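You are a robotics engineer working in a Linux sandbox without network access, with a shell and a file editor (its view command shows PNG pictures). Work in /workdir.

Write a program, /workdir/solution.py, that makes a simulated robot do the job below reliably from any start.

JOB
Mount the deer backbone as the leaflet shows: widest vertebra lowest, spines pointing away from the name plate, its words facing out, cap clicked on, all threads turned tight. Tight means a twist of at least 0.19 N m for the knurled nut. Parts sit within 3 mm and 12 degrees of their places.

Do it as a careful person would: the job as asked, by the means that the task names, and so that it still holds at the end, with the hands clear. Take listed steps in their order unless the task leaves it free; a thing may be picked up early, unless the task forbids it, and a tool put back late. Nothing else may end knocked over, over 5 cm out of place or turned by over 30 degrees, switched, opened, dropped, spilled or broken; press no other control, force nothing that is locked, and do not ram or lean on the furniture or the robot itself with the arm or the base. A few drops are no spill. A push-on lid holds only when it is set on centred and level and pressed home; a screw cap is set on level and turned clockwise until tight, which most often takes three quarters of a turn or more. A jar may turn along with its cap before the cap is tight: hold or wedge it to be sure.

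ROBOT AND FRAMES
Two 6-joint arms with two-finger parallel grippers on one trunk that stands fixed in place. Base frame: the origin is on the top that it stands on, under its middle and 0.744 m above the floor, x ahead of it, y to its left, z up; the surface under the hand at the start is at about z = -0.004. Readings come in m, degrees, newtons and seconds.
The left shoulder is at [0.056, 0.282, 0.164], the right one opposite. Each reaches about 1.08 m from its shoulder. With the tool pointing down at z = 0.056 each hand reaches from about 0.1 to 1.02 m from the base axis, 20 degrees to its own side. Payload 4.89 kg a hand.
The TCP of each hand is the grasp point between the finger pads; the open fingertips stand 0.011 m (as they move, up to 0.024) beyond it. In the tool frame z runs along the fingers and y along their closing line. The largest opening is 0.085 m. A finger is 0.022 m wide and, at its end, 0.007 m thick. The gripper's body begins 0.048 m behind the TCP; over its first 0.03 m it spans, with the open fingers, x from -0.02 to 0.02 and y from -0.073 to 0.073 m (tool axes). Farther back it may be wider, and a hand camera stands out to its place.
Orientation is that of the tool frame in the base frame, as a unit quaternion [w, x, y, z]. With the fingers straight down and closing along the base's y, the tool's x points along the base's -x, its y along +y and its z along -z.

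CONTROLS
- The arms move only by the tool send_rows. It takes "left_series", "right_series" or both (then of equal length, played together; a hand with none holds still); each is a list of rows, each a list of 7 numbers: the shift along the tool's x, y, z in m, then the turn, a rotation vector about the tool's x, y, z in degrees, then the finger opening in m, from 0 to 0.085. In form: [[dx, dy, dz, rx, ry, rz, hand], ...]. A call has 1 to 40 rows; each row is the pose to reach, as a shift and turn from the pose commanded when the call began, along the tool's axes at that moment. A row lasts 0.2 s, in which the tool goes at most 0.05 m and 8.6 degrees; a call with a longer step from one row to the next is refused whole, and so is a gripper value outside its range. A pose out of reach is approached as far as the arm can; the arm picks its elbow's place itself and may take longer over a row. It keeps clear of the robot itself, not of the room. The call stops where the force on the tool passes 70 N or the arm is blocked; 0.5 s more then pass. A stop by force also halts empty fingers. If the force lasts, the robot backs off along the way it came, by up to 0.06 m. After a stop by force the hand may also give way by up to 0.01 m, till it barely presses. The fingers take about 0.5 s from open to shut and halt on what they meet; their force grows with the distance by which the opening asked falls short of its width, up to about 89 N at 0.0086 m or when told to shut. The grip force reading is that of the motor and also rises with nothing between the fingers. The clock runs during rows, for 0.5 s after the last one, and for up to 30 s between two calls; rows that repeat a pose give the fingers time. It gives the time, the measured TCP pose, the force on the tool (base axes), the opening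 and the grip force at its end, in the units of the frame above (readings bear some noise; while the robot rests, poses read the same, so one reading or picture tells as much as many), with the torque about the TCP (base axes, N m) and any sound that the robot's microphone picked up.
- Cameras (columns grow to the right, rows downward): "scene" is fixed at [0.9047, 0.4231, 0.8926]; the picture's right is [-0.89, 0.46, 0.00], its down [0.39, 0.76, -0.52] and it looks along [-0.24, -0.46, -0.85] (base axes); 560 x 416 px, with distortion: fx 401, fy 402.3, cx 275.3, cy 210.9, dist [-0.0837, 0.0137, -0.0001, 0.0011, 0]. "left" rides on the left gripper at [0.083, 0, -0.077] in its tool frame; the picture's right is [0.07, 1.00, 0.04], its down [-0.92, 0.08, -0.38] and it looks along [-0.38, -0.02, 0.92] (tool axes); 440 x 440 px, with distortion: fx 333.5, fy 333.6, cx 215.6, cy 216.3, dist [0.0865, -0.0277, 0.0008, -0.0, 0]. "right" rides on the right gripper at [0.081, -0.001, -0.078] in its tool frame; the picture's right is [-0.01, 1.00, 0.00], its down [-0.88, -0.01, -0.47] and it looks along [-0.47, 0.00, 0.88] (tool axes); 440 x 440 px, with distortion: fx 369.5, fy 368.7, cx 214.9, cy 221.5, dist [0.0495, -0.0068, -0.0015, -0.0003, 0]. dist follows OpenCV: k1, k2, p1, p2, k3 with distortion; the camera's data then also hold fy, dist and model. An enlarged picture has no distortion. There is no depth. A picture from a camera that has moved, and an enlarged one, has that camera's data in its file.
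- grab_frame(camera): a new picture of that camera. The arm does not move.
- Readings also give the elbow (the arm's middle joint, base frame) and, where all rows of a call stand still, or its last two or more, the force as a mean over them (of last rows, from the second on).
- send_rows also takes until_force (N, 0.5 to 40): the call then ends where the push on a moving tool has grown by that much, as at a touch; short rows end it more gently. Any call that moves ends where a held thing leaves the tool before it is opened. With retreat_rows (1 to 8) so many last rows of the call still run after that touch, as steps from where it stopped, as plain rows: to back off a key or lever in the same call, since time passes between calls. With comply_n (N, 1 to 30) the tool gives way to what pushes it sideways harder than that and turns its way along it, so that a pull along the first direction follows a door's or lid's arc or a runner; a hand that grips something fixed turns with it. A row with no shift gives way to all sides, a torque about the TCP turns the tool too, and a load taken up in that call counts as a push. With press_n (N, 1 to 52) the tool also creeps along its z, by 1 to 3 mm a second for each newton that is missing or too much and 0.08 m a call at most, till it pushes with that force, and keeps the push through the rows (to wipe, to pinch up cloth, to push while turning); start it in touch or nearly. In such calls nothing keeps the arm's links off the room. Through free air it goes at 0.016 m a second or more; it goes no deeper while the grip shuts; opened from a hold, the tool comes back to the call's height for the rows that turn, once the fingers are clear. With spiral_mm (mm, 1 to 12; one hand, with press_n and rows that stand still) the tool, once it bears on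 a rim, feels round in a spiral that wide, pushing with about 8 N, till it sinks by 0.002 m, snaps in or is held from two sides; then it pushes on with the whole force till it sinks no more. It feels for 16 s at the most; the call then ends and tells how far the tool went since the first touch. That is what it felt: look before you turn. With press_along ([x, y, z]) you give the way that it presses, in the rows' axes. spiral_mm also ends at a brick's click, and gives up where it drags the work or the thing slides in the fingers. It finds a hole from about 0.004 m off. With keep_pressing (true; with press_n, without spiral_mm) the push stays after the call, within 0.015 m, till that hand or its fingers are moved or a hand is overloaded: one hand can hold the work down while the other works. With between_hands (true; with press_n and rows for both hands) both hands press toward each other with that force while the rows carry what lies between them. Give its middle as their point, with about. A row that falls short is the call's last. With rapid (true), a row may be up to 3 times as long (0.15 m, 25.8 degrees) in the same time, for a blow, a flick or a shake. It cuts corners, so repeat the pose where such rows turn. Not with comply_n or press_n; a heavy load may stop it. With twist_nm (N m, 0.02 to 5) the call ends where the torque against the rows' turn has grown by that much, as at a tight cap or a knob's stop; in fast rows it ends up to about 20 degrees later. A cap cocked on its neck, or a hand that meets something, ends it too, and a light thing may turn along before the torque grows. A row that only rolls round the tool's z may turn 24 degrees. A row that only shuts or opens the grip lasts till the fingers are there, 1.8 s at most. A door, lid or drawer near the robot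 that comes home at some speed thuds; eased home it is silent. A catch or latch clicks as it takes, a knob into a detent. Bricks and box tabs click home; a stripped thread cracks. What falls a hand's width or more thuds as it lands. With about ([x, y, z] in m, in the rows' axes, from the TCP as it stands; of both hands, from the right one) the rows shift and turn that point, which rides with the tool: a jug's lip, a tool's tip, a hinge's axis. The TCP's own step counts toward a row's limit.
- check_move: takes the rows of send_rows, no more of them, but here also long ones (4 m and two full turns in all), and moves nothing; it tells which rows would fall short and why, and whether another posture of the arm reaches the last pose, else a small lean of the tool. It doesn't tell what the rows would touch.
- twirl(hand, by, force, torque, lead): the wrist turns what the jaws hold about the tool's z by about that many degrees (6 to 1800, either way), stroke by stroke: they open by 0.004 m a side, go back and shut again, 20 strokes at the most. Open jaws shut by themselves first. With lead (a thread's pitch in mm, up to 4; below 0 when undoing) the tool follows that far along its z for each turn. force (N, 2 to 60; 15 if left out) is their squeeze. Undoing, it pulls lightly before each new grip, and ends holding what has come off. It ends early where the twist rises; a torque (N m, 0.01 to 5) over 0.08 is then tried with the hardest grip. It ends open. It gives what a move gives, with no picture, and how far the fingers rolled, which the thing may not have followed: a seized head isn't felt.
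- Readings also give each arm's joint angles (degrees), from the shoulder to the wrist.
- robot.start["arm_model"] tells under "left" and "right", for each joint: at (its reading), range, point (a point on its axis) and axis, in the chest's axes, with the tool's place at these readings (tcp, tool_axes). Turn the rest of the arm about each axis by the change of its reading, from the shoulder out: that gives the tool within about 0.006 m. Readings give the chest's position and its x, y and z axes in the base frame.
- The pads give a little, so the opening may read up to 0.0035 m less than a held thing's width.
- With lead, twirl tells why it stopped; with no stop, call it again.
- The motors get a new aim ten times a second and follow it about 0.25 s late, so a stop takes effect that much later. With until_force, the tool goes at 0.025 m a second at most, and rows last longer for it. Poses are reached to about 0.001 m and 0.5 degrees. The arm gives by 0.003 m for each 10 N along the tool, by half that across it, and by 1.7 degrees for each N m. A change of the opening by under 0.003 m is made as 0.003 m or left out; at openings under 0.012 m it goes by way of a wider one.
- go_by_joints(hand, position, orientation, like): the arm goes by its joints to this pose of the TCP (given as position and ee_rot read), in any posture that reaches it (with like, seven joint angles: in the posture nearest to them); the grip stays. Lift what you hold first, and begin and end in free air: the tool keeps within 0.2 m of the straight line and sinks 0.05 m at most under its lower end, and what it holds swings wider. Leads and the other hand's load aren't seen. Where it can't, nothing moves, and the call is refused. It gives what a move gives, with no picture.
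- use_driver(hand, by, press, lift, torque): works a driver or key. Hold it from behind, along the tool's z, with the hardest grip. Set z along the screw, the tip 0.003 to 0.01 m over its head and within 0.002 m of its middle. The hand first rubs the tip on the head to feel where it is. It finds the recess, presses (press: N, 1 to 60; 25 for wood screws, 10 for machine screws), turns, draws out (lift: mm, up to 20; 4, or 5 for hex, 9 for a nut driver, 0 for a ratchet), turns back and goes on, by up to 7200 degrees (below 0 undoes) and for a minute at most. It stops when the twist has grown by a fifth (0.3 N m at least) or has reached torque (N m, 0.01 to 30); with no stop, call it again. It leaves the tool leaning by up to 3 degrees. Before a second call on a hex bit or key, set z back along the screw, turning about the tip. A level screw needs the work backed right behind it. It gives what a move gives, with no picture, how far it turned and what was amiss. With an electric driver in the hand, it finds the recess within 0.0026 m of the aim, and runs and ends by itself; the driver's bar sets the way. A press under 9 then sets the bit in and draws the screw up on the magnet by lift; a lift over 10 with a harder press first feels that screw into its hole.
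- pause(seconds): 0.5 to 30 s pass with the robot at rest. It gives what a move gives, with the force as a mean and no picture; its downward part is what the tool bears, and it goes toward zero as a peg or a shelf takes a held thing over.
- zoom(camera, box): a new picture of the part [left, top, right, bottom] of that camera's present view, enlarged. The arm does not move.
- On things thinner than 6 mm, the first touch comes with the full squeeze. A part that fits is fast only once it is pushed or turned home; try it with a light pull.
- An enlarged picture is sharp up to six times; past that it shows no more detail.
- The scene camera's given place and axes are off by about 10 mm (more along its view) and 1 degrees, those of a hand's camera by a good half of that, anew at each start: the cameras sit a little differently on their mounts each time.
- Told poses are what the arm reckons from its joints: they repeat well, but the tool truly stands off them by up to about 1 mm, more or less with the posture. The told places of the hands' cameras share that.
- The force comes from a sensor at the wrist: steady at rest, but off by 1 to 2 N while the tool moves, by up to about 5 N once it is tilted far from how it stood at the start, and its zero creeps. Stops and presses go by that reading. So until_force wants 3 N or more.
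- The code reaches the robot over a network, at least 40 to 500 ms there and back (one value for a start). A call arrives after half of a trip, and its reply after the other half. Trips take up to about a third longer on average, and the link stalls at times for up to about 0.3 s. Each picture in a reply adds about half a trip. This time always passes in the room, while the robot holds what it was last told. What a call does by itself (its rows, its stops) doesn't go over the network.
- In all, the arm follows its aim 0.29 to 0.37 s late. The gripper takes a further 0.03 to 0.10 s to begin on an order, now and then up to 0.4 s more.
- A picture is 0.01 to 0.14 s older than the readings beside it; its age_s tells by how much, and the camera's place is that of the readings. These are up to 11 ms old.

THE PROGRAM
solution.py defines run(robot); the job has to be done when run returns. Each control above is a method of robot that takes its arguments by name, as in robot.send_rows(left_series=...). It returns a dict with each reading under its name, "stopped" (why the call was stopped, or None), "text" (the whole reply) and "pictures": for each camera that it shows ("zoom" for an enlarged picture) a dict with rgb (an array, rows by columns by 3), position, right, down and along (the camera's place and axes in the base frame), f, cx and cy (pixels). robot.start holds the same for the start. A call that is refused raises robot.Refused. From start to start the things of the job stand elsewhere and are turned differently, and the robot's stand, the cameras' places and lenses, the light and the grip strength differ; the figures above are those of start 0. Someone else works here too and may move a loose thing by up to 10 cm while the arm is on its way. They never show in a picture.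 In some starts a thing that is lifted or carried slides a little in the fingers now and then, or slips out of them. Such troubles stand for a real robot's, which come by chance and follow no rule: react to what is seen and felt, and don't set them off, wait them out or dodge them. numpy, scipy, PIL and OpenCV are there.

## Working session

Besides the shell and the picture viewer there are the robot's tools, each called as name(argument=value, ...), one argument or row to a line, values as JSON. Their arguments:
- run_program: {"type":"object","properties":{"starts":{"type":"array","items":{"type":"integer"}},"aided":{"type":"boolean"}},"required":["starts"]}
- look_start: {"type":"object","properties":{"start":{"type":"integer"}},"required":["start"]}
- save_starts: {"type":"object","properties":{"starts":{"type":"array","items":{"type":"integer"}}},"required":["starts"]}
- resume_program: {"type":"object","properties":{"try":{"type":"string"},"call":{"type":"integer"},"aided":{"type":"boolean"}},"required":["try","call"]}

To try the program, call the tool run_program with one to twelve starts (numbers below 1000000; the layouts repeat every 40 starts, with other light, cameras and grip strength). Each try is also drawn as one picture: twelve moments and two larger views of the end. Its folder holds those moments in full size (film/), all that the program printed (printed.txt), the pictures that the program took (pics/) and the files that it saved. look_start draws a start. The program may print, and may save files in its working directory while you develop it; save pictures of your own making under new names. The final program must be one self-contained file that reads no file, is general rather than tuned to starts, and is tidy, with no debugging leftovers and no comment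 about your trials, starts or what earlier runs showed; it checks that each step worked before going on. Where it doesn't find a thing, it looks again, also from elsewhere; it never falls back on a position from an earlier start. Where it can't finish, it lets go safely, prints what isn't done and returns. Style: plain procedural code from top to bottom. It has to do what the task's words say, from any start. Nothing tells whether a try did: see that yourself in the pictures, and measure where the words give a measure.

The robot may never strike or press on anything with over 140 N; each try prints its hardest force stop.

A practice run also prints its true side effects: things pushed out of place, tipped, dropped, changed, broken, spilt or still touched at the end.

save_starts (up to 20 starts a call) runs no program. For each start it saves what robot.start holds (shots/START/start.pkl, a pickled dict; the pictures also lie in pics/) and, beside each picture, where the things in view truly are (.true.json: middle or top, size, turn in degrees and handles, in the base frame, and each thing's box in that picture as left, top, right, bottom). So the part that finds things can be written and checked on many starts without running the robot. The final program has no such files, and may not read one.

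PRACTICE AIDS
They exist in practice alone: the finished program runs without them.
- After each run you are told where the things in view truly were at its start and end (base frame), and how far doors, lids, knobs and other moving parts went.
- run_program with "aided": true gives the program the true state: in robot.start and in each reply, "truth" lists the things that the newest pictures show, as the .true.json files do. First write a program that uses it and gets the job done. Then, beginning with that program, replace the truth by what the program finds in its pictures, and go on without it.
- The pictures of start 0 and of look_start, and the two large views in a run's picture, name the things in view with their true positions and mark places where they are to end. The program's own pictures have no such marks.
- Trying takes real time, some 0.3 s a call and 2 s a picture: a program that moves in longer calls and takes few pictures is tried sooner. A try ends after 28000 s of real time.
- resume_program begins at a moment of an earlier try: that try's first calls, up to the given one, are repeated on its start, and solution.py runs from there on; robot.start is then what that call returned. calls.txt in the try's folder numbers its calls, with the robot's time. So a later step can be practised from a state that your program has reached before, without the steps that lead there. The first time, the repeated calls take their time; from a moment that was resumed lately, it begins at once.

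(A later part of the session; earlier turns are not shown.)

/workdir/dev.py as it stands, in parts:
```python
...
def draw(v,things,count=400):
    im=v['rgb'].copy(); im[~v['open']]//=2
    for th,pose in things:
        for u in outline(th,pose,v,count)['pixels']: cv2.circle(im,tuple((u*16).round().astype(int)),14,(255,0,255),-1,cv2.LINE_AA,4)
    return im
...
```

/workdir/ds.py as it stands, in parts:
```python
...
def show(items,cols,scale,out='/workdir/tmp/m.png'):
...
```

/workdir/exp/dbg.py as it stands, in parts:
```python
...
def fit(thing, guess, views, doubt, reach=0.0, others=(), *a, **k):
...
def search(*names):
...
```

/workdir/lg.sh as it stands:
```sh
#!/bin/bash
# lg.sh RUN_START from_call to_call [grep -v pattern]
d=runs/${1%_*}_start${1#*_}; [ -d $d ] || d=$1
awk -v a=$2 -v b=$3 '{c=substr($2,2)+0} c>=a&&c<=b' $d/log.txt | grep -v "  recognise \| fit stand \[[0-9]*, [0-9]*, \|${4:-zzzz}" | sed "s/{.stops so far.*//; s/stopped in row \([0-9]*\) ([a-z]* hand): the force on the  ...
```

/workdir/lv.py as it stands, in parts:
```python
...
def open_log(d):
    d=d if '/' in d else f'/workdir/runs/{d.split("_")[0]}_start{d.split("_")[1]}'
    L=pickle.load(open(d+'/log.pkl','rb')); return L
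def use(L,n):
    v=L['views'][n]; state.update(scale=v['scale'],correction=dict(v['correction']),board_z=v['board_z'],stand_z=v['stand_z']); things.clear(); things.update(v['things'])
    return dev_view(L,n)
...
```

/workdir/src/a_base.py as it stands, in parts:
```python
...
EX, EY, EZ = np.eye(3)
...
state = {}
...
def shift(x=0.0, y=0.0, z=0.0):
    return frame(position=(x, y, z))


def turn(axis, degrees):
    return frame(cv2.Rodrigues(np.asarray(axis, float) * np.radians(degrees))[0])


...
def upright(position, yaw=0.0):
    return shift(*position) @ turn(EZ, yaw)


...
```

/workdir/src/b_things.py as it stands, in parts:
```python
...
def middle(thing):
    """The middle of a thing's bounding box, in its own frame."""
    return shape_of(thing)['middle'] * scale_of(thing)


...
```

View /workdir/tmp/m.png

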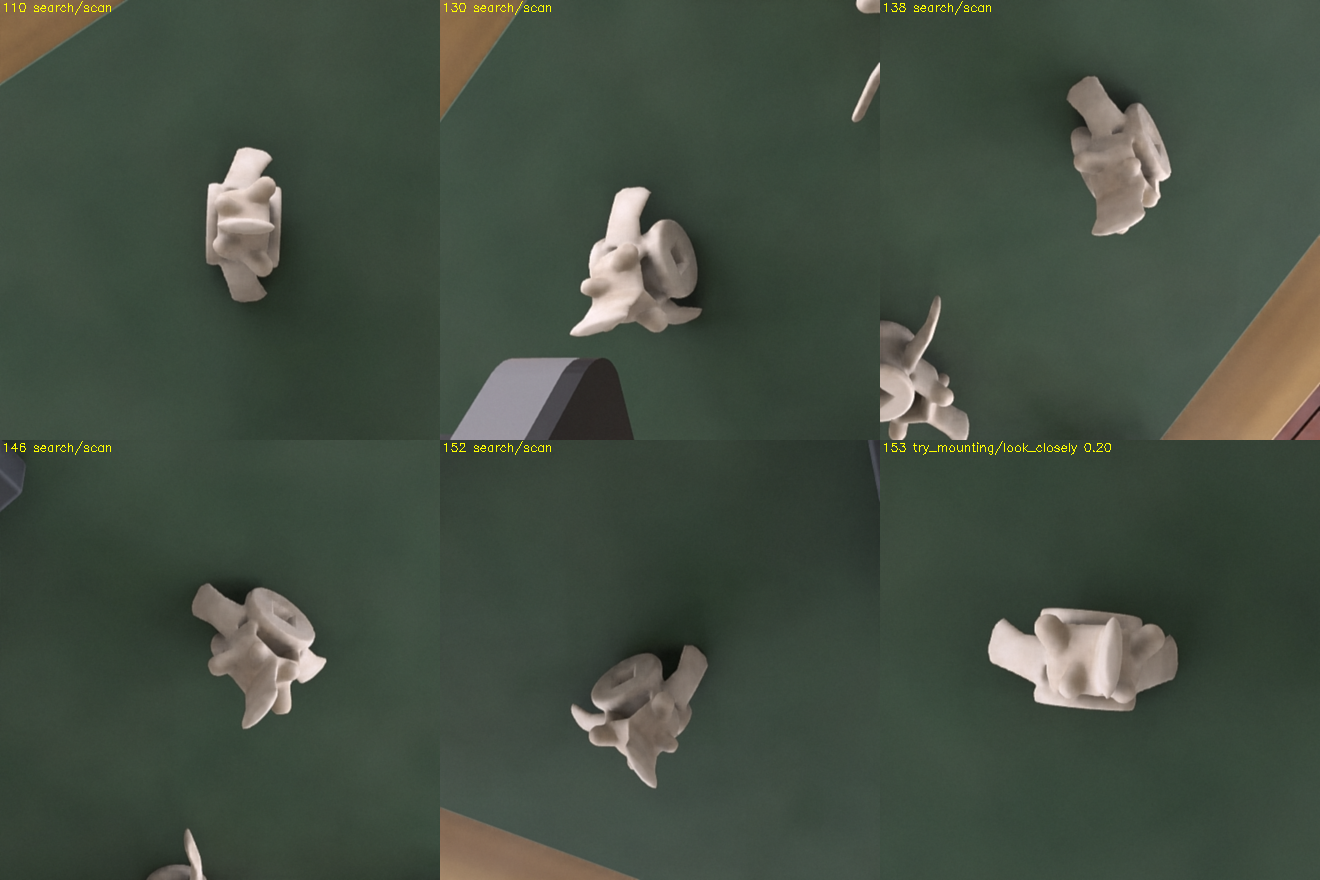

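```bash
cd /workdir && cat opt.py | head -60; cat > tmp/bel.py <<'E'
exec(open('/workdir/lv.py').read().split("if __name__")[0])
L=open_log('021_1'); ns=[110,130,138,146,152,153]; V=[use(L,n) for n in ns]
b={'kind':'bone','rank':5}
best=[]
for yaw in (-2,178):
  for roll in (-14,-7,0,7,14):
    g=upright([0.501,-0.035,0.029],yaw)@turn(EY,roll)@turn(EX,90)@shift(*-middle(b))
    p,s=fit(b,g,V,(0.005,0.005,0.005,9,9,8),0.008); p,s=fit(b,p,V,(0.005,0.005,0.005,9,9,8))
    print(yaw,roll,s.round(2),p[2,:3].round(2),(p[:3,3]*1000).round(1)); best.append((s.mean(),p))
p=max(best,key=lambda e:e[0])[1]; pickle.dump(p,open('/workdir/tmp/bel.pkl','wb'))
print([v['hand'] for v in V],state['stand_z'])
show([(str(n),draw(v,[(b,p)],400)) for n,v in zip(ns,V)],3,1)
E
OMP_NUM_THREADS=1 python tmp/bel.py
```

```text
# tunes the two-decimal literals of a shape on the dataset
exec(open('/workdir/dev.py').read())
import re, copy
from scipy.spatial import cKDTree
kind=sys.argv[1]; iters=int(sys.argv[2]); wide=float(sys.argv[3]) if len(sys.argv)>3 else 1
src=open('/workdir/src/b_things.py').read()
a=src.index(f'def {kind}_shape'); b=src.index('\n\n\n',a); body=src[a:b]
M=list(re.finditer(r'(?<![\w.])\d+\.\d\d(?!\d)',body)); p=np.array([float(m.group()) for m in M]); p0=p.copy()
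def text(p,fmt):
    t=body
    for m,x in list(zip(M,p))[::-1]: t=t[:m.start()]+fmt(x)+t[m.end():]
    return t
def install(p): exec(text(p,lambda x:f'({float(x)!r})'),globals()); KINDS[kind]=(globals()[kind+'_shape'],KINDS[kind][1],1); shape.cache_clear()
def pts(rank):
    so,ma=globals()[kind+'_shape'](*([rank] if kind=='bone' else [])); return np.vstack(so+[m[0] for m in ma])*MM
groups=[]
for s in STARTS:
    L=open_start(s)
    if s==7 and kind!='stand': continue
    st=dict(scale=state['scale'],correction=dict(state['correction']))
    for name in sorted({v['name'] for v in L['views']}):
        if kind=='stand':
            if name: continue
            groups.append(dict(s=s,st=st,th=dict(kind=kind),pose=L['stand_fit'],true=L['stand'],V=[v for v in L['views'] if v['tag'].startswith('stand')],doubt=[.001,.001,.001,.02,.02,1],ts=[t['size'][2] for t in L['truth'] if 'slate' in t['name']][0]/.2513)); continue
        if not name.startswith(kind): continue
        for tags in (('top','hover','back'),('held',)):
            V=[v for v in L['views'] if v['name']==name and v['tag'] in tags]
            if not V: continue
            T=[nearest_truth(v,kind) for v in V]; t=T[-1]
            if t is None or (t['tilt']>3 and kind!='cap') or (kind=='cap' and abs(t['tilt']-90)>12): continue
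            V=[v for v,u in zip(V,T) if u and np.allclose(u['centre'],t['centre'],atol=.001)]
            held=tags[0]=='held'
            groups.append(dict(s=s,st=st,th=thing_of(t),pose=true_pose(t),true=true_pose(t),V=V,doubt=[.001,.001,.001]+([4,4,4] if kind=='cap' else [.5,.5,1] if held else [.1,.1,1])))
print(len(groups),'groups',len(p),'literals')
sig=np.where(p<1.05,0.1,2.5)
for it in range(iters):
    D={}
    for r in {g['th'].get('rank',0) for g in groups}:
        install(p); base=pts(r); d=[]
        for k in range(len(p)):
            q=p.copy(); q[k]+=1e-3; install(q); d.append((pts(r)-base)/1e-3)
        D[r]=(cKDTree(base),np.array(d))
    install(p)
    H=np.diag(1/sig**2); g0=-(p-p0)/sig**2; back=[]; sup=[]
    grain=KINDS[kind][1]; spread=grain*(0.55+(2.2*wide-0.55)*max(0,1-it/(0.7*iters)))
    for g in groups:
        state.update(scale=g['st']['scale'],correction=g['st']['correction']); th=g['th']; pose=g['pose']; form=shape_of(th); tree,d=D[th.get('rank',0)]
        E=np.concatenate([form['edges']]+[m[0] for m in form['marks']]); idx=tree.query(E)[1]
        A=[];B=[];y=[]; pivot=pose[:3,3]
        for n,v in enumerate(g['V']):
            e=outline(th,pose,v,300)
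            if len(e['points'])<12: continue
            loc=carry(inverse(pose),e['points'])/state['scale']; k=link_distance(loc,E).argmin(0)
            sh=np.linalg.norm(loc-E[k,0],axis=1)/np.linalg.norm(E[k,1]-E[k,0],axis=1)
            dp=(d[:,idx[k,0]]*(1-sh)[:,None]+d[:,idx[k,1]]*sh[:,None])@pose[:3,:3].T*state['scale']
            lens=camera(v); local=carry(inverse(lens),e['points']); dens=v['f']/local[:,2]; nm=e['normals']
            w=np.clip(spread*np.median(dens),1.2,16); off,cl=edge_offsets(v,e['pixels'],nm,w); W=cl*np.exp(-.5*(off/w)**2); sup.append(W.mean())
            pull=np.c_[nm,-(nm*local[:,:2]).sum(1)/local[:,2]]; world=pull@lens[:3,:3].T; tr=np.sqrt(W)/np.maximum(grain,1.5/dens)
            own=np.zeros((len(nm),19)); own[:,:7]=np.c_[world,np.cross(e['points']-pivot,world),(world*(e['points']-pivot)).sum(1)]
            c=7+6*HANDS.index(v['hand']); own[:,c:c+6]=-np.c_[pull,np.cross(local,pull)]
-2 -14 [0.39 0.42 0.38 0.35 0.39 0.37] [0.13 0.99 0.  ] [503.4 -22.5  14.3]
-2 -7 [0.4  0.42 0.4  0.4  0.43 0.37] [0.12 0.99 0.01] [503.3 -22.5  14.4]
-2 0 [0.37 0.43 0.39 0.4  0.42 0.35] [0.12 0.99 0.  ] [503.4 -22.5  14.3]
-2 7 [0.22 0.19 0.11 0.17 0.13 0.24] [-0.05  1.   -0.02] [504.3 -22.5  14.6]
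-2 14 [0.25 0.17 0.21 0.14 0.18 0.2 ] [-0.2   0.98 -0.02] [503.7 -22.4  14.3]
178 -14 [0.19 0.15 0.22 0.2  0.2  0.24] [0.17 0.99 0.01] [502.5 -46.9  14.3]
178 -7 [0.2  0.14 0.23 0.19 0.19 0.23] [0.13 0.99 0.01] [502.5 -46.9  14.2]
178 0 [0.19 0.23 0.21 0.23 0.21 0.19] [-0.02  1.   -0.01] [502.6 -47.   14.2]
178 7 [0.26 0.3  0.3  0.29 0.32 0.24] [-0.12  0.99  0.02] [502.4 -46.9  14.3]
178 14 [0.23 0.3  0.28 0.27 0.28 0.23] [-0.13  0.99  0.01] [502.3 -46.9  14.3]
['left', 'left', 'left', 'left', 'left', 'left'] {'left': np.float64(0.0014137163191784013)}
```

View /workdir/tmp/m.png

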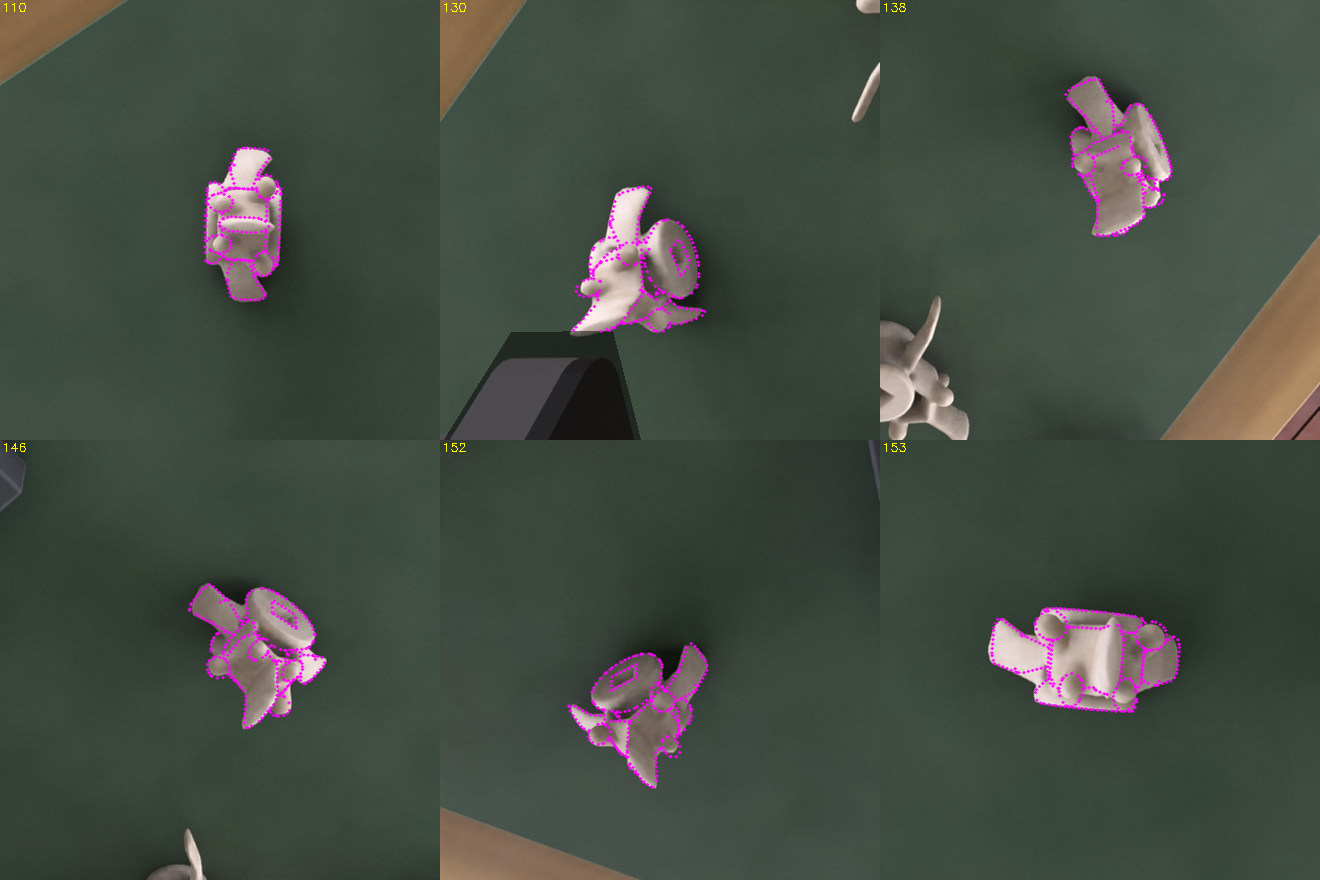

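```bash
cd /workdir && grep -n "TROUBLE" runs/021_start10/log.txt | uniq -f3 | cut -c1-120 | awk 'NR%2==1' | head -12; ./lg.sh 021_10 268 345 "fit \| \. \|= recognise\|scan" | cut -c1-170 | head -50
```

```text
159:  159.3 c82      TROUBLE the nut lies the other way up
290:  258.7 c127     TROUBLE the nut did not come along
330:  285.8 c143     TROUBLE the nut did not come along
479:  402.6 c202     TROUBLE the name plate is not where it was
646:  518.4 c261     TROUBLE the fingers did not close on the name plate properly
684:  539.8 c272     TROUBLE the fingers did not close on the name plate properly
722:  561.6 c283     TROUBLE the fingers did not close on the name plate properly
808:  639.9 c327   TROUBLE no hand can take the name plate where it lies
828:  652.0 c331   TROUBLE the name plate is not where it was
869:  676.2 c341   TROUBLE no hand can take the vertebra 1 where it lies
 538.1 c270 measure_hold left name plate <-15.4 0.0 37.0 y-89.8 l125.1>
 538.1 c271 = measure_hold <-15.2 -0.1 36.2 y-89.8 l125.1>
 539.8 c272 TROUBLE the fingers did not close on the name plate properly
 542.5 c274 TROUBLE the fingers did not close on the name plate properly
 542.5 c274 try_mounting name plate
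 542.5 c274 make_plan name plate
 542.5 c274 moving_plan name plate <0.0 0.0 0.0 y0.0 l9.0> functools.partial(<function make_plan.<locals>.tipping_cost at 0x7fae97144220>, array([[1., 0., 0., 0.],
 542.5 c274 = moving_plan {cost=17.6520 hand=left grasp={g} rest=<435.2 -54.0 6.0 y-30.0 l9.0>}
 542.5 c274 = make_plan {cost=17.6520 hand=left grasp={g} rest=<435.2 -54.0 6.0 y-30.0 l9.0>}
 542.5 c274 look_closely left name plate -176.4572
 547.5 c276 = look_closely view128
 547.5 c276 make_plan name plate
 547.5 c276 moving_plan name plate <0.0 0.0 0.0 y0.0 l9.0> functools.partial(<function make_plan.<locals>.tipping_cost at 0x7fae94c0a840>, array([[1., 0., 0., 0.],
 547.5 c276 = moving_plan {cost=17.4232 hand=left grasp={g} rest=<445.1 153.0 6.0 y-120.0 l9.0>}
 547.5 c276 = make_plan {cost=17.4232 hand=left grasp={g} rest=<445.1 153.0 6.0 y-120.0 l9.0>}
 547.5 c276 pick_up left name plate {g} view128
 559.6 c281 measure_hold left name plate <-14.9 0.2 37.1 y-89.8 l125.2>
 559.6 c282 = measure_hold <-14.2 0.1 37.0 y-89.9 l125.0>
 561.6 c283 TROUBLE the fingers did not close on the name plate properly
 564.3 c285 TROUBLE the fingers did not close on the name plate properly
 564.3 c285 try_mounting name plate
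 564.3 c285 make_plan name plate
 564.3 c285 moving_plan name plate <0.0 0.0 0.0 y0.0 l9.0> functools.partial(<function make_plan.<locals>.tipping_cost at 0x7fae94c082c0>, array([[1., 0., 0., 0.],
 564.3 c285 = moving_plan {cost=20.4232 hand=left grasp={g} rest=<445.1 153.0 6.0 y-120.0 l9.0>}
 564.3 c285 = make_plan {cost=20.4232 hand=left grasp={g} rest=<445.1 153.0 6.0 y-120.0 l9.0>}
 564.3 c285 look_closely left name plate 171.8103
 569.5 c287 = look_closely view131
 569.5 c287 make_plan name plate
 569.5 c287 moving_plan name plate <0.0 0.0 0.0 y0.0 l9.0> functools.partial(<function make_plan.<locals>.tipping_cost at 0x7fae94c082c0>, array([[1., 0., 0., 0.],
 569.5 c287 = moving_plan {cost=20.4196 hand=left grasp={g} rest=<445.1 153.0 6.0 y-120.0 l9.0>}
 569.5 c287 = make_plan {cost=20.4196 hand=left grasp={g} rest=<445.1 153.0 6.0 y-120.0 l9.0>}
 569.5 c287 pick_up left name plate {g} view131
 581.7 c292 measure_hold left name plate <-14.7 0.2 37.0 y-90.0 l125.1>
 581.7 c293 = measure_hold <-14.9 0.2 36.1 y-90.1 l125.0>
 585.3 c295 = pick_up <-14.9 0.0 36.1 y-90.1 l125.0>
 585.3 c295 set_down left name plate {g} <-14.9 0.0 36.1 y-90.1 l125.0> <445.1 153.0 6.0 y-120.0 l9.0>
 590.2 c296 measure_hold left name plate <-14.9 0.0 36.1 y-90.1 l125.0>
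 590.2 c297 = measure_hold <-15.6 0.1 37.3 y-90.1 l125.4>
 597.7 c301 = set_down None
 597.7 c301 = try_mounting None
 597.7 c301 try_mounting name plate
 597.7 c301 make_plan name plate
 597.7 c301 = make_plan {cost=1.1688 hand=right grasp={g} spin=0}
 597.7 c301 calibrate right
 631.6 c324 = calibrate None
 631.6 c324 look_closely right name plate 150.0000
 639.9 c327 = look_closely view150
 639.9 c327 make_plan name plate
 639.9 c327 moving_plan name plate <0.0 0.0 0.0 y0.0 l0.0> <function make_plan.<locals>.mounting_cost at 0x7fae94c0b100>
 639.9 c327 = moving_plan None
```

```bash
cd /workdir && ./lg.sh 021_10 296 301 "scan" | cut -c1-170;  ./lg.sh 021_10 327 338 " \. \|moving_plan" | cut -c1-170; ./lg.sh 021_10 118 143 "plan\|recogn\|fit" | cut -c1-150 | grep -A3 "measure_hold\|pick_up" | grep -v "^--\|{u4}"; python lv.py 021_10 133 134 150-153
```

```text
 590.2 c296 . l 19 <467.5 140.5 75.4 y150.4 l116.1> g52.6/57.3 G 39.8 F [-0.2, -1.1, -1.1] Q -0.13 
 590.2 c296 measure_hold left name plate <-14.9 0.0 36.1 y-90.1 l125.0>
 590.2 c297 fit name plate [134] <-14.9 0.0 36.1 y-90.1 l125.0> -> <-15.5 0.1 37.2 y-90.1 l125.4> [0.81]
 590.2 c297 fit name plate [134] <-15.5 0.1 37.2 y-90.1 l125.4> -> <-15.6 0.1 37.3 y-90.1 l125.4> [0.81]
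 590.2 c297 = measure_hold <-15.6 0.1 37.3 y-90.1 l125.4>
 593.3 c298 . l 9 {u4} <467.8 140.4 41.4 y149.4 l116.2> g52.6/57.3 G 39.8 F [0.4, -1.3, -1.5] Q -0.12 
 594.9 c299 . l 29 {u3} <468.0 140.3 38.5 y149.4 l116.2> g52.6/50.4 G 0.0 F [-0.2, -0.9, -1.1] Q -0.12 stopped in row 6 (left hand): the held thing left the tool; the com
 596.3 c300 . l 1 <468.0 140.3 38.4 y149.4 l116.2> g70.6/70.4 G 0.0 F [-0.1, -1.0, -1.0] Q -0.13 
 597.7 c301 . l 3 <467.5 140.2 98.6 y149.4 l116.2> g70.6/70.4 G 0.0 F [0.7, -1.2, -1.7] Q -0.12 
 597.7 c301 = set_down None
 597.7 c301 = try_mounting None
 597.7 c301 try_mounting name plate
 597.7 c301 make_plan name plate
 597.7 c301 = make_plan {cost=1.1688 hand=right grasp={g} spin=0}
 597.7 c301 calibrate right
 639.9 c327 fit name plate [150] <436.8 149.0 6.0 y-120.0 l9.0> -> <439.4 148.9 4.5 y-123.8 l5.2> [0.37]
 639.9 c327 fit name plate [150] <440.6 148.2 4.4 y-123.8 l0.0> -> <441.2 147.9 5.5 y-123.5 l0.0> [0.41]
 639.9 c327 = recognise [[0.7765 plate3 <441.1 147.9 36.7 y56.5 l180.0>]]
 639.9 c327 = look_closely view150
 639.9 c327 make_plan name plate
 639.9 c327 = make_plan None
 639.9 c327 TROUBLE no hand can take the name plate where it lies
 639.9 c327 try_mounting name plate
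 639.9 c327 make_plan name plate
 639.9 c327 = make_plan None
 639.9 c327 look_closely left name plate 0
 652.0 c331 fit name plate [151] <442.4 146.7 36.7 y56.5 l180.0> -> <442.0 147.0 37.0 y56.6 l180.0> [0.89]
 652.0 c331 fit name plate [151] <442.0 147.0 37.0 y56.6 l180.0> -> <442.0 147.0 37.0 y56.6 l180.0> [0.89]
 652.0 c331 = recognise [[-0.3693 plate3 <442.0 147.0 6.1 y56.6 l0.0>]]
 652.0 c331 TROUBLE the name plate is not where it was
 652.0 c331 TROUBLE the name plate is not where it was
 652.0 c331 try_mounting name plate
 652.0 c331 search name plate
 657.4 c333 scan view152 [0.4411, 0.1479, 0.0058] [name plate]
 657.4 c334 = recognise [[0.1391 bone3 <621.0 15.7 40.6 y90.5 l92.4>] [0.1845 disc3 <603.6 45.8 13.8 y148.6 l27.4>] [0.2148 nut3 <586.4 51.3 34.4 y94.8 l58.2>] [0.1509 ca
 657.4 c335 = recognise [[0.1178 bone3 <592.8 18.1 37.0 y-84.5 l89.7>] [0.1926 disc3 <618.7 -4.7 9.4 y-1.4 l18.3>] [0.2389 nut3 <603.5 4.3 15.3 y118.0 l53.7>] [0.2600 cap
 657.4 c336 = recognise [[0.1554 bone3 <450.3 130.6 35.7 y51.1 l91.2>] [0.1900 disc3 <449.4 163.2 12.7 y-1.7 l0.0>] [0.2919 nut3 <444.0 162.1 12.8 y60.9 l53.0>] [0.2082 c
 657.4 c336 = scan None
 657.4 c336 = search [view152]
 657.4 c336 make_plan name plate
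 657.4 c336 = make_plan {cost=0.5577 hand=right grasp={g} spin=0}
 657.4 c336 look_closely right name plate 146.5559
 244.2 c119 pick_up left nut {g} view63
 249.0 c120 . l 7 <424.3 26.5 91.4 y154.0 l179.8> g40.2/40.3 G 0.0 F [-0.3, 0.2, -0.1] Q 0.02 
 251.2 c122 . l 4 <425.2 26.8 66.5 y155.0 l180.0> g40.2/40.3 G 0.1 F [-0.3, 0.1, -0.6] Q 0.01 
 255.4 c124 measure_hold left nut <-0.5 -0.1 26.6 y-89.7 l180.0>
 255.4 c125 = measure_hold <-0.0 -0.2 26.4 y-88.4 l180.0>
 257.1 c126 . l 1 <424.6 27.1 31.7 y155.5 l180.0> g22.2/26.9 G 50.9 F [0.2, 0.4, -0.9] Q 0.0 
 258.7 c127 . l 4 <425.2 26.7 91.9 y154.9 l179.8> g22.2/22.1 G 0.3 F [0.2, 0.0, -1.1] Q -0.01 stopped in row 4 (left hand): the held thing left the to
 258.7 c127 TROUBLE the nut did not come along
 269.9 c134 pick_up left nut {g} view68
 275.0 c135 . l 8 <425.9 25.8 91.3 y151.6 l179.9> g40.2/40.3 G 0.1 F [0.4, -0.5, -0.5] Q 0.01 
 277.2 c137 . l 4 <426.3 25.2 67.2 y152.9 l180.0> g40.2/40.3 G 0.1 F [0.1, 0.2, -0.5] Q 0.02 
 278.2 c138 . l 1 <426.9 26.4 67.1 y152.9 l180.0> g40.2/40.3 G 0.2 F [0.2, 0.1, -0.6] Q 0.02 
 282.4 c140 measure_hold left nut <-0.3 -0.2 26.0 y-60.0 l180.0>
 282.4 c141 = measure_hold <0.1 0.0 25.9 y-58.1 l180.0>
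 284.2 c142 . l 1 <426.1 26.4 31.4 y152.9 l180.0> g22.2/26.4 G 42.8 F [-0.7, -0.5, -0.7] Q 0.0 
 285.8 c143 . l 5 <425.7 26.5 78.6 y152.9 l179.8> g22.2/22.4 G 0.1 F [0.1, -0.1, -0.2] Q -0.02 stopped in row 5 (left hand): the held thing left the t
 285.8 c143 TROUBLE the nut did not come along
```

View /workdir/tmp/m.png

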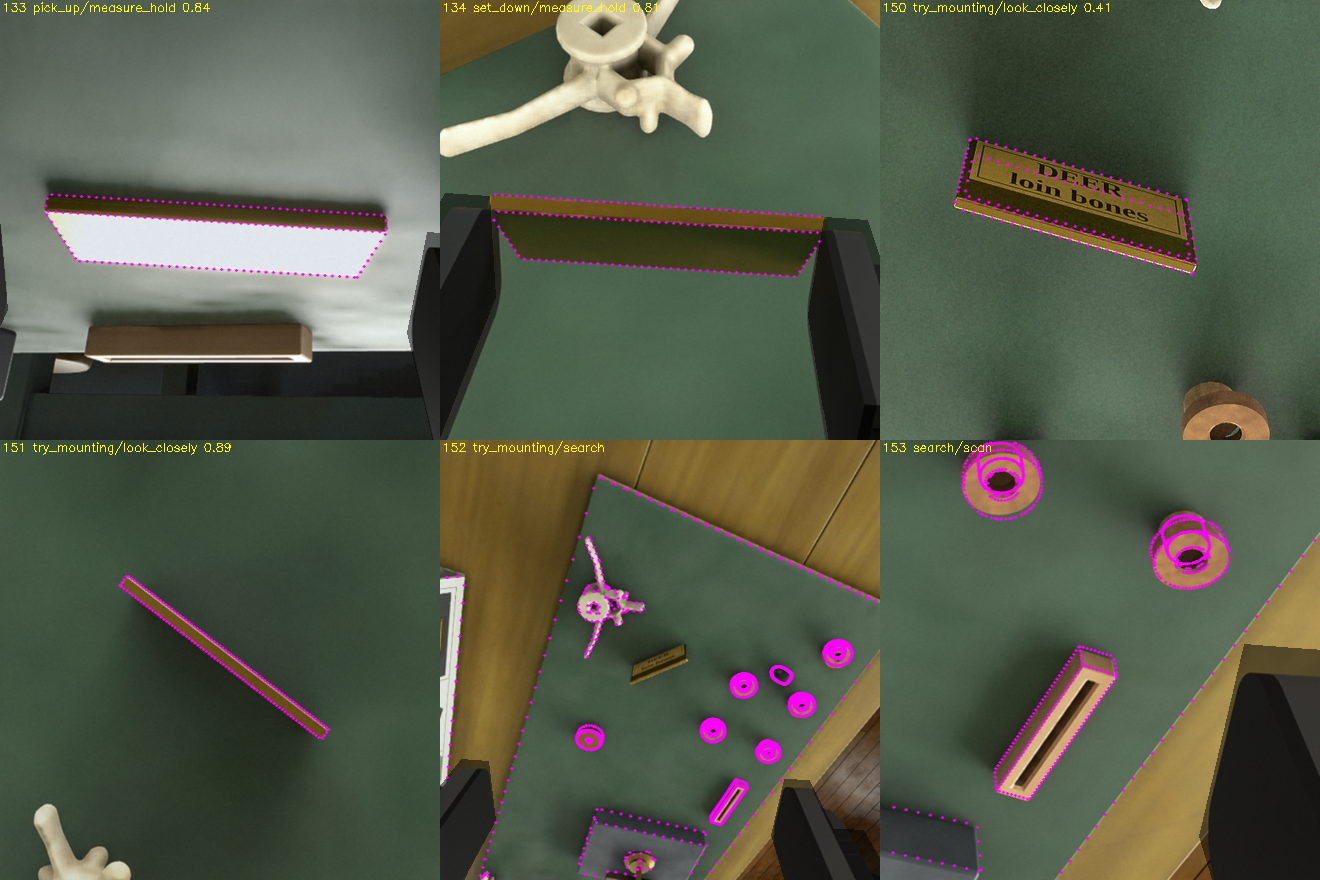

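```bash
cd /workdir && python - <<'E'
import glob,re,collections
picks=collections.Counter(); 
for f in sorted(glob.glob('runs/0*/log.txt')):
    part=None; L=open(f).read().split('\n'); k=0
    for i,l in enumerate(L):
        m=re.search(r' pick_up (left|right) ([a-z ]+?)( \d)? [{<]',l)
        if m: part=m.group(2); picks[part]+=1; k+=1; t0=i
        if 'held thing left' in l and ' . ' in l:
            prev=[x for x in L[t0:i] if ' . ' in x][-1]
            g=re.search(r'g[\d./]+ G [\d.]+',prev)
            print(f.split('/')[1],'pick',k,part,re.search(r'\. [lr] \d+',l).group(),re.search(r'row \d+',l).group(),re.search(r'<.*?>',l).group(),g and g.group(), 'moves since pick', sum(' . ' in x for x in L[t0:i]))
print(picks)
E
```

```text
016_start0 pick 3 vertebra . r 16 row 6 <625.6 -149.3 210.9 y142.7 l179.7> g50.3/55.4 G 37.9 moves since pick 7
017_start52 pick 1 nut . l 5 row 5 <284.9 26.2 88.0 y134.7 l179.6> g21.7/25.6 G 24.3 moves since pick 5
017_start52 pick 5 name plate . l 5 row 5 <398.3 95.6 95.4 y-131.2 l154.8> g51.6/57.2 G 32.4 moves since pick 5
018_start50 pick 12 vertebra . r 15 row 5 <620.9 -234.8 187.5 y-117.3 l179.4> g53.5/58.8 G 31.4 moves since pick 6
018_start50 pick 14 nut . r 4 row 4 <410.6 -1.3 91.6 y-141.9 l179.9> g22.2/26.9 G 30.1 moves since pick 5
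020_start50 pick 13 nut . r 12 row 9 <520.8 -61.2 317.3 y-151.5 l179.6> g37.3/37.6 G 0.1 moves since pick 7
021_start1 pick 4 name plate . l 16 row 6 <341.2 54.9 80.3 y-171.2 l155.3> g53.3/58.4 G 24.2 moves since pick 6
021_start1 pick 5 name plate . l 1 row 1 <356.3 75.1 24.1 y8.0 l144.8> g71.3/71.3 G 0.2 moves since pick 4
021_start1 pick 7 name plate . l 1 row 1 <352.4 74.8 24.0 y10.3 l145.0> g71.3/71.3 G 0.0 moves since pick 4
021_start1 pick 8 name plate . l 1 row 1 <349.0 79.6 23.8 y15.0 l145.2> g71.3/71.3 G 0.1 moves since pick 4
021_start1 pick 9 name plate . l 5 row 3 <345.1 83.0 57.0 y20.7 l144.9> g53.3/55.7 G 20.3 moves since pick 5
021_start1 pick 10 name plate . l 1 row 1 <342.8 88.2 24.0 y25.4 l145.4> g71.3/71.3 G 0.1 moves since pick 4
021_start1 pick 11 name plate . l 5 row 3 <340.3 90.3 50.6 y29.6 l145.0> g53.3/57.5 G 20.0 moves since pick 5
021_start10 pick 5 nut . l 4 row 4 <425.2 26.7 91.9 y154.9 l179.8> g22.2/26.9 G 50.9 moves since pick 5
021_start10 pick 6 nut . l 5 row 5 <425.7 26.5 78.6 y152.9 l179.8> g22.2/26.4 G 42.8 moves since pick 6
021_start10 pick 13 name plate . l 1 row 1 <498.4 43.9 28.3 y171.6 l145.2> g70.6/71.2 G 0.0 moves since pick 4
021_start10 pick 14 name plate . l 29 row 6 <468.0 140.3 38.5 y149.4 l116.2> g52.6/57.3 G 39.8 moves since pick 8
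021_start4 pick 12 name plate . l 1 row 1 <399.9 275.9 23.8 y-149.7 l129.6> g70.3/70.4 G 0.1 moves since pick 4
021_start4 pick 15 name plate . l 9 row 3 <396.7 276.5 75.5 y-132.2 l132.9> g52.3/57.2 G 32.8 moves since pick 6
021_start6 pick 4 nut . r 4 row 4 <215.4 58.5 98.3 y89.8 l146.1> g22.9/26.7 G 18.4 moves since pick 6
Counter({'vertebra': 113, 'cork disc': 79, 'name plate': 52, 'nut': 50, 'cap': 41})
```

```bash
cd /workdir && grep -n "TROUBLE" runs/021_start4/log.txt | grep cap | cut -c1-90; grep "fit cap\|= recognise \[\[[0-9.]* cap\|pick_up . *[a-z]* cap\|cap {pose\|no room" runs/021_start4/log.txt | sed 's/  */ /g' | cut -c1-170 | tail -32; ./lg.sh 021_1 858 870 "plan\|recogn" | cut -c1-170
```

```text
1042:  721.1 c384     TROUBLE there is no room for the fingers round the cap
1045:  723.8 c386   TROUBLE there is no room for the fingers round the cap
1062:  728.3 c390     TROUBLE there is no room for the fingers round the cap
1065:  731.0 c392   TROUBLE there is no room for the fingers round the cap
1082:  735.5 c396     TROUBLE there is no room for the fingers round the cap
1085:  738.2 c398   TROUBLE there is no room for the fingers round the cap
 721.1 c384 fit cap [147, 148] <414.0 236.0 7.8 y154.9 l90.0> -> <413.9 235.9 8.3 y154.7 l90.0> [0.76 0.59]
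 721.1 c384 TROUBLE there is no room for the fingers round the cap
 723.8 c386 TROUBLE there is no room for the fingers round the cap
 725.8 c388 fit cap [149] <414.0 236.0 7.3 y154.9 l86.8> -> <413.9 235.9 8.7 y154.8 l88.1> [0.81]
 725.8 c388 fit cap [149] <413.9 235.9 9.0 y154.8 l90.0> -> <413.8 235.8 10.0 y154.8 l90.0> [0.81]
 725.8 c388 = recognise [[0.8105 cap3 <413.8 235.8 10.0 y154.8 l90.0>]] cpu 0.2
 725.8 c388 pick_up left cap {pose=<0.0 22.0 8.3 y26.6 l90.0> width=0.0143 gap=0.0273 cost=1.6000 final=True} view149
 728.3 c390 fit cap [149, 150] <413.8 235.8 10.0 y154.8 l90.0> -> <414.0 235.8 7.4 y154.7 l86.8> [0.8 0.79]
 728.3 c390 fit cap [149, 150] <414.0 235.8 7.9 y154.7 l90.0> -> <413.9 235.7 8.6 y154.6 l90.0> [0.78 0.56]
 728.3 c390 TROUBLE there is no room for the fingers round the cap
 731.0 c392 TROUBLE there is no room for the fingers round the cap
 733.0 c394 fit cap [151] <414.0 235.8 7.4 y154.7 l86.8> -> <414.0 236.0 8.9 y154.7 l88.6> [0.81]
 733.0 c394 fit cap [151] <414.0 236.0 9.2 y154.7 l90.0> -> <414.0 235.9 10.2 y154.8 l90.0> [0.82]
 733.0 c394 = recognise [[0.8182 cap3 <414.0 235.9 10.3 y154.8 l90.0>]] cpu 0.3
 733.0 c394 pick_up left cap {pose=<0.0 23.1 9.2 y90.0 l110.0> width=0.0143 gap=0.0273 cost=3.6500 final=True} view151
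 735.5 c396 fit cap [151, 152] <414.0 235.9 10.3 y154.8 l90.0> -> <413.9 235.9 7.1 y154.5 l86.5> [0.77 0.71]
 735.5 c396 fit cap [151, 152] <413.9 235.9 7.7 y154.6 l90.0> -> <413.7 235.5 9.9 y154.7 l90.0> [0.81 0.53]
 735.5 c396 TROUBLE there is no room for the fingers round the cap
 738.2 c398 TROUBLE there is no room for the fingers round the cap
 740.8 c400 fit cap [153] <413.9 235.9 7.1 y154.5 l86.5> -> <414.0 236.0 8.3 y154.4 l87.9> [0.8]
 740.8 c400 fit cap [153] <414.0 236.0 8.7 y154.5 l90.0> -> <414.0 235.9 10.1 y154.7 l90.0> [0.8]
 740.8 c400 = recognise [[0.8035 cap3 <414.0 235.9 10.1 y154.7 l90.0>]] cpu 0.3
 740.8 c400 pick_up left cap {pose=<0.0 22.0 8.3 y26.6 l90.0> width=0.0143 gap=0.0273 cost=1.6000 final=True} view153
 743.6 c402 fit cap [153, 154] <414.0 235.9 10.1 y154.7 l90.0> -> <413.9 235.9 7.4 y154.7 l86.8> [0.8 0.8]
 743.6 c402 fit cap [153, 154] <413.9 235.9 7.9 y154.7 l90.0> -> <413.8 235.8 8.5 y154.7 l90.0> [0.77 0.58]
 749.5 c406 fit cap [155] <8.0 0.1 22.0 y90.1 l90.0> -> <8.3 -0.0 22.2 y90.1 l90.0> [0.76]
 749.5 c406 fit cap [155] <8.3 -0.0 22.2 y90.1 l90.0> -> <8.3 -0.0 22.2 y90.0 l90.0> [0.76]
 752.8 c409 fit cap [156] <8.3 0.0 22.2 y90.0 l90.0> -> <8.2 0.1 22.3 y89.2 l90.0> [0.77]
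 752.8 c409 fit cap [156] <8.2 0.1 22.3 y89.2 l90.0> -> <8.3 0.1 22.3 y89.2 l90.0> [0.76]
 752.8 c409 set_down left cap {pose=<0.0 22.0 8.3 y26.6 l90.0> width=0.0143 gap=0.0273 cost=1.6000 final=True} <8.3 0.0 22.2 y90.0 l90.0> <413.3 236.4 7.1 y154.6 l87.0>
 754.5 c411 fit cap [157] <8.3 0.0 22.2 y90.0 l90.0> -> <8.1 -0.1 22.4 y89.3 l90.0> [0.77]
 754.5 c411 fit cap [157] <8.1 -0.1 22.4 y89.3 l90.0> -> <8.1 -0.1 22.4 y89.3 l90.0> [0.78]
 1886.6 c858 . r 16 <310.1 344.4 144.1 y-159.4 l168.0> g85.0/85.1 G 0.0 F [2.0, 1.6, -0.4] Q 0.02 
 1886.6 c859 fit cap [601] <248.1 319.1 4.7 y110.6 l86.8> -> <247.9 319.1 7.5 y111.0 l89.5> [0.71]
 1886.6 c859 fit cap [601] <247.9 319.1 7.6 y111.1 l90.0> -> <247.9 319.1 8.2 y111.1 l90.0> [0.7]
 1886.6 c859 = look_closely view601
 1886.6 c859 pick_up right cap {g} view601
 1890.0 c860 . l 5 <177.8 112.7 664.4 y135.2 l179.8> g37.6/37.3 G 0.0 F [0.3, 0.0, -1.0] Q 0.0 
 1891.7 c861 . r 3 <255.9 322.2 86.6 y-159.1 l179.8> g27.6/27.1 G 0.0 F [2.9, 1.7, 0.3] Q 0.0 
 1891.7 c862 fit cap [601, 602] <247.9 319.1 8.2 y111.1 l90.0> -> <247.9 318.9 7.6 y111.1 l89.9> [0.71 0.73]
 1891.7 c862 fit cap [601, 602] <247.9 318.9 7.7 y111.1 l90.0> -> <247.9 318.8 7.7 y111.1 l90.0> [0.7 0.72]
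 1894.4 c863 . r 4 <255.4 321.9 60.8 y-158.6 l179.8> g27.6/27.1 G 0.0 F [2.2, 1.4, 0.7] Q -0.01 
 1897.1 c864 . r 8 {u4} <255.7 322.4 30.6 y-159.0 l179.8> g27.6/27.1 G 0.0 F [2.1, 1.1, 0.8] Q 0.0 
 1899.0 c865 . r 4 {u4} <256.2 321.6 25.9 y-159.0 l179.9> g27.6/27.1 G 0.0 F [1.3, 1.3, 0.0] Q 0.0 
 1899.0 c865 measure_hold right cap <8.8 0.4 18.2 y89.9 l90.0>
 1899.0 c866 fit cap [603] <8.8 0.4 18.2 y89.9 l90.0> -> <3.7 5.6 15.1 y94.9 l93.6> [0.02]
 1899.0 c866 fit cap [603] <3.7 5.6 15.1 y94.9 l93.6> -> <4.0 6.4 14.3 y96.0 l91.7> [0.04]
 1899.0 c866 = measure_hold None
 1899.0 c866 TROUBLE the cap has moved
 1901.0 c867 . r 1 <256.2 321.7 25.9 y-159.0 l179.9> g27.6/27.1 G 0.1 F [1.7, 1.5, -0.2] Q 0.0 
 1902.7 c868 . r 3 <256.0 321.8 85.8 y-159.0 l179.8> g27.6/27.1 G 0.1 F [2.1, 0.8, 0.1] Q -0.03 
 1902.7 c868 TROUBLE the cap has moved
 1902.7 c868 try_mounting cap
 1902.7 c868 look_closely right cap -158.8716
 1904.6 c869 . r 3 <309.5 344.5 147.7 y-159.0 l168.2> g85.0/85.1 G 0.0 F [2.1, 2.2, 0.2] Q 0.02 
 1904.6 c870 fit cap [604] <239.2 323.1 7.7 y111.1 l90.0> -> <241.1 325.9 9.6 y116.5 l81.7> [0.03]
 1904.6 c870 fit cap [604] <241.0 325.8 10.9 y116.5 l90.0> -> <241.4 325.4 11.5 y120.2 l90.0> [0.04]
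 1904.6 c870 TROUBLE the cap is not where it was
 1904.6 c870 TROUBLE the cap is not where it was
 1904.6 c870 try_mounting cap
 1904.6 c870 search cap
```

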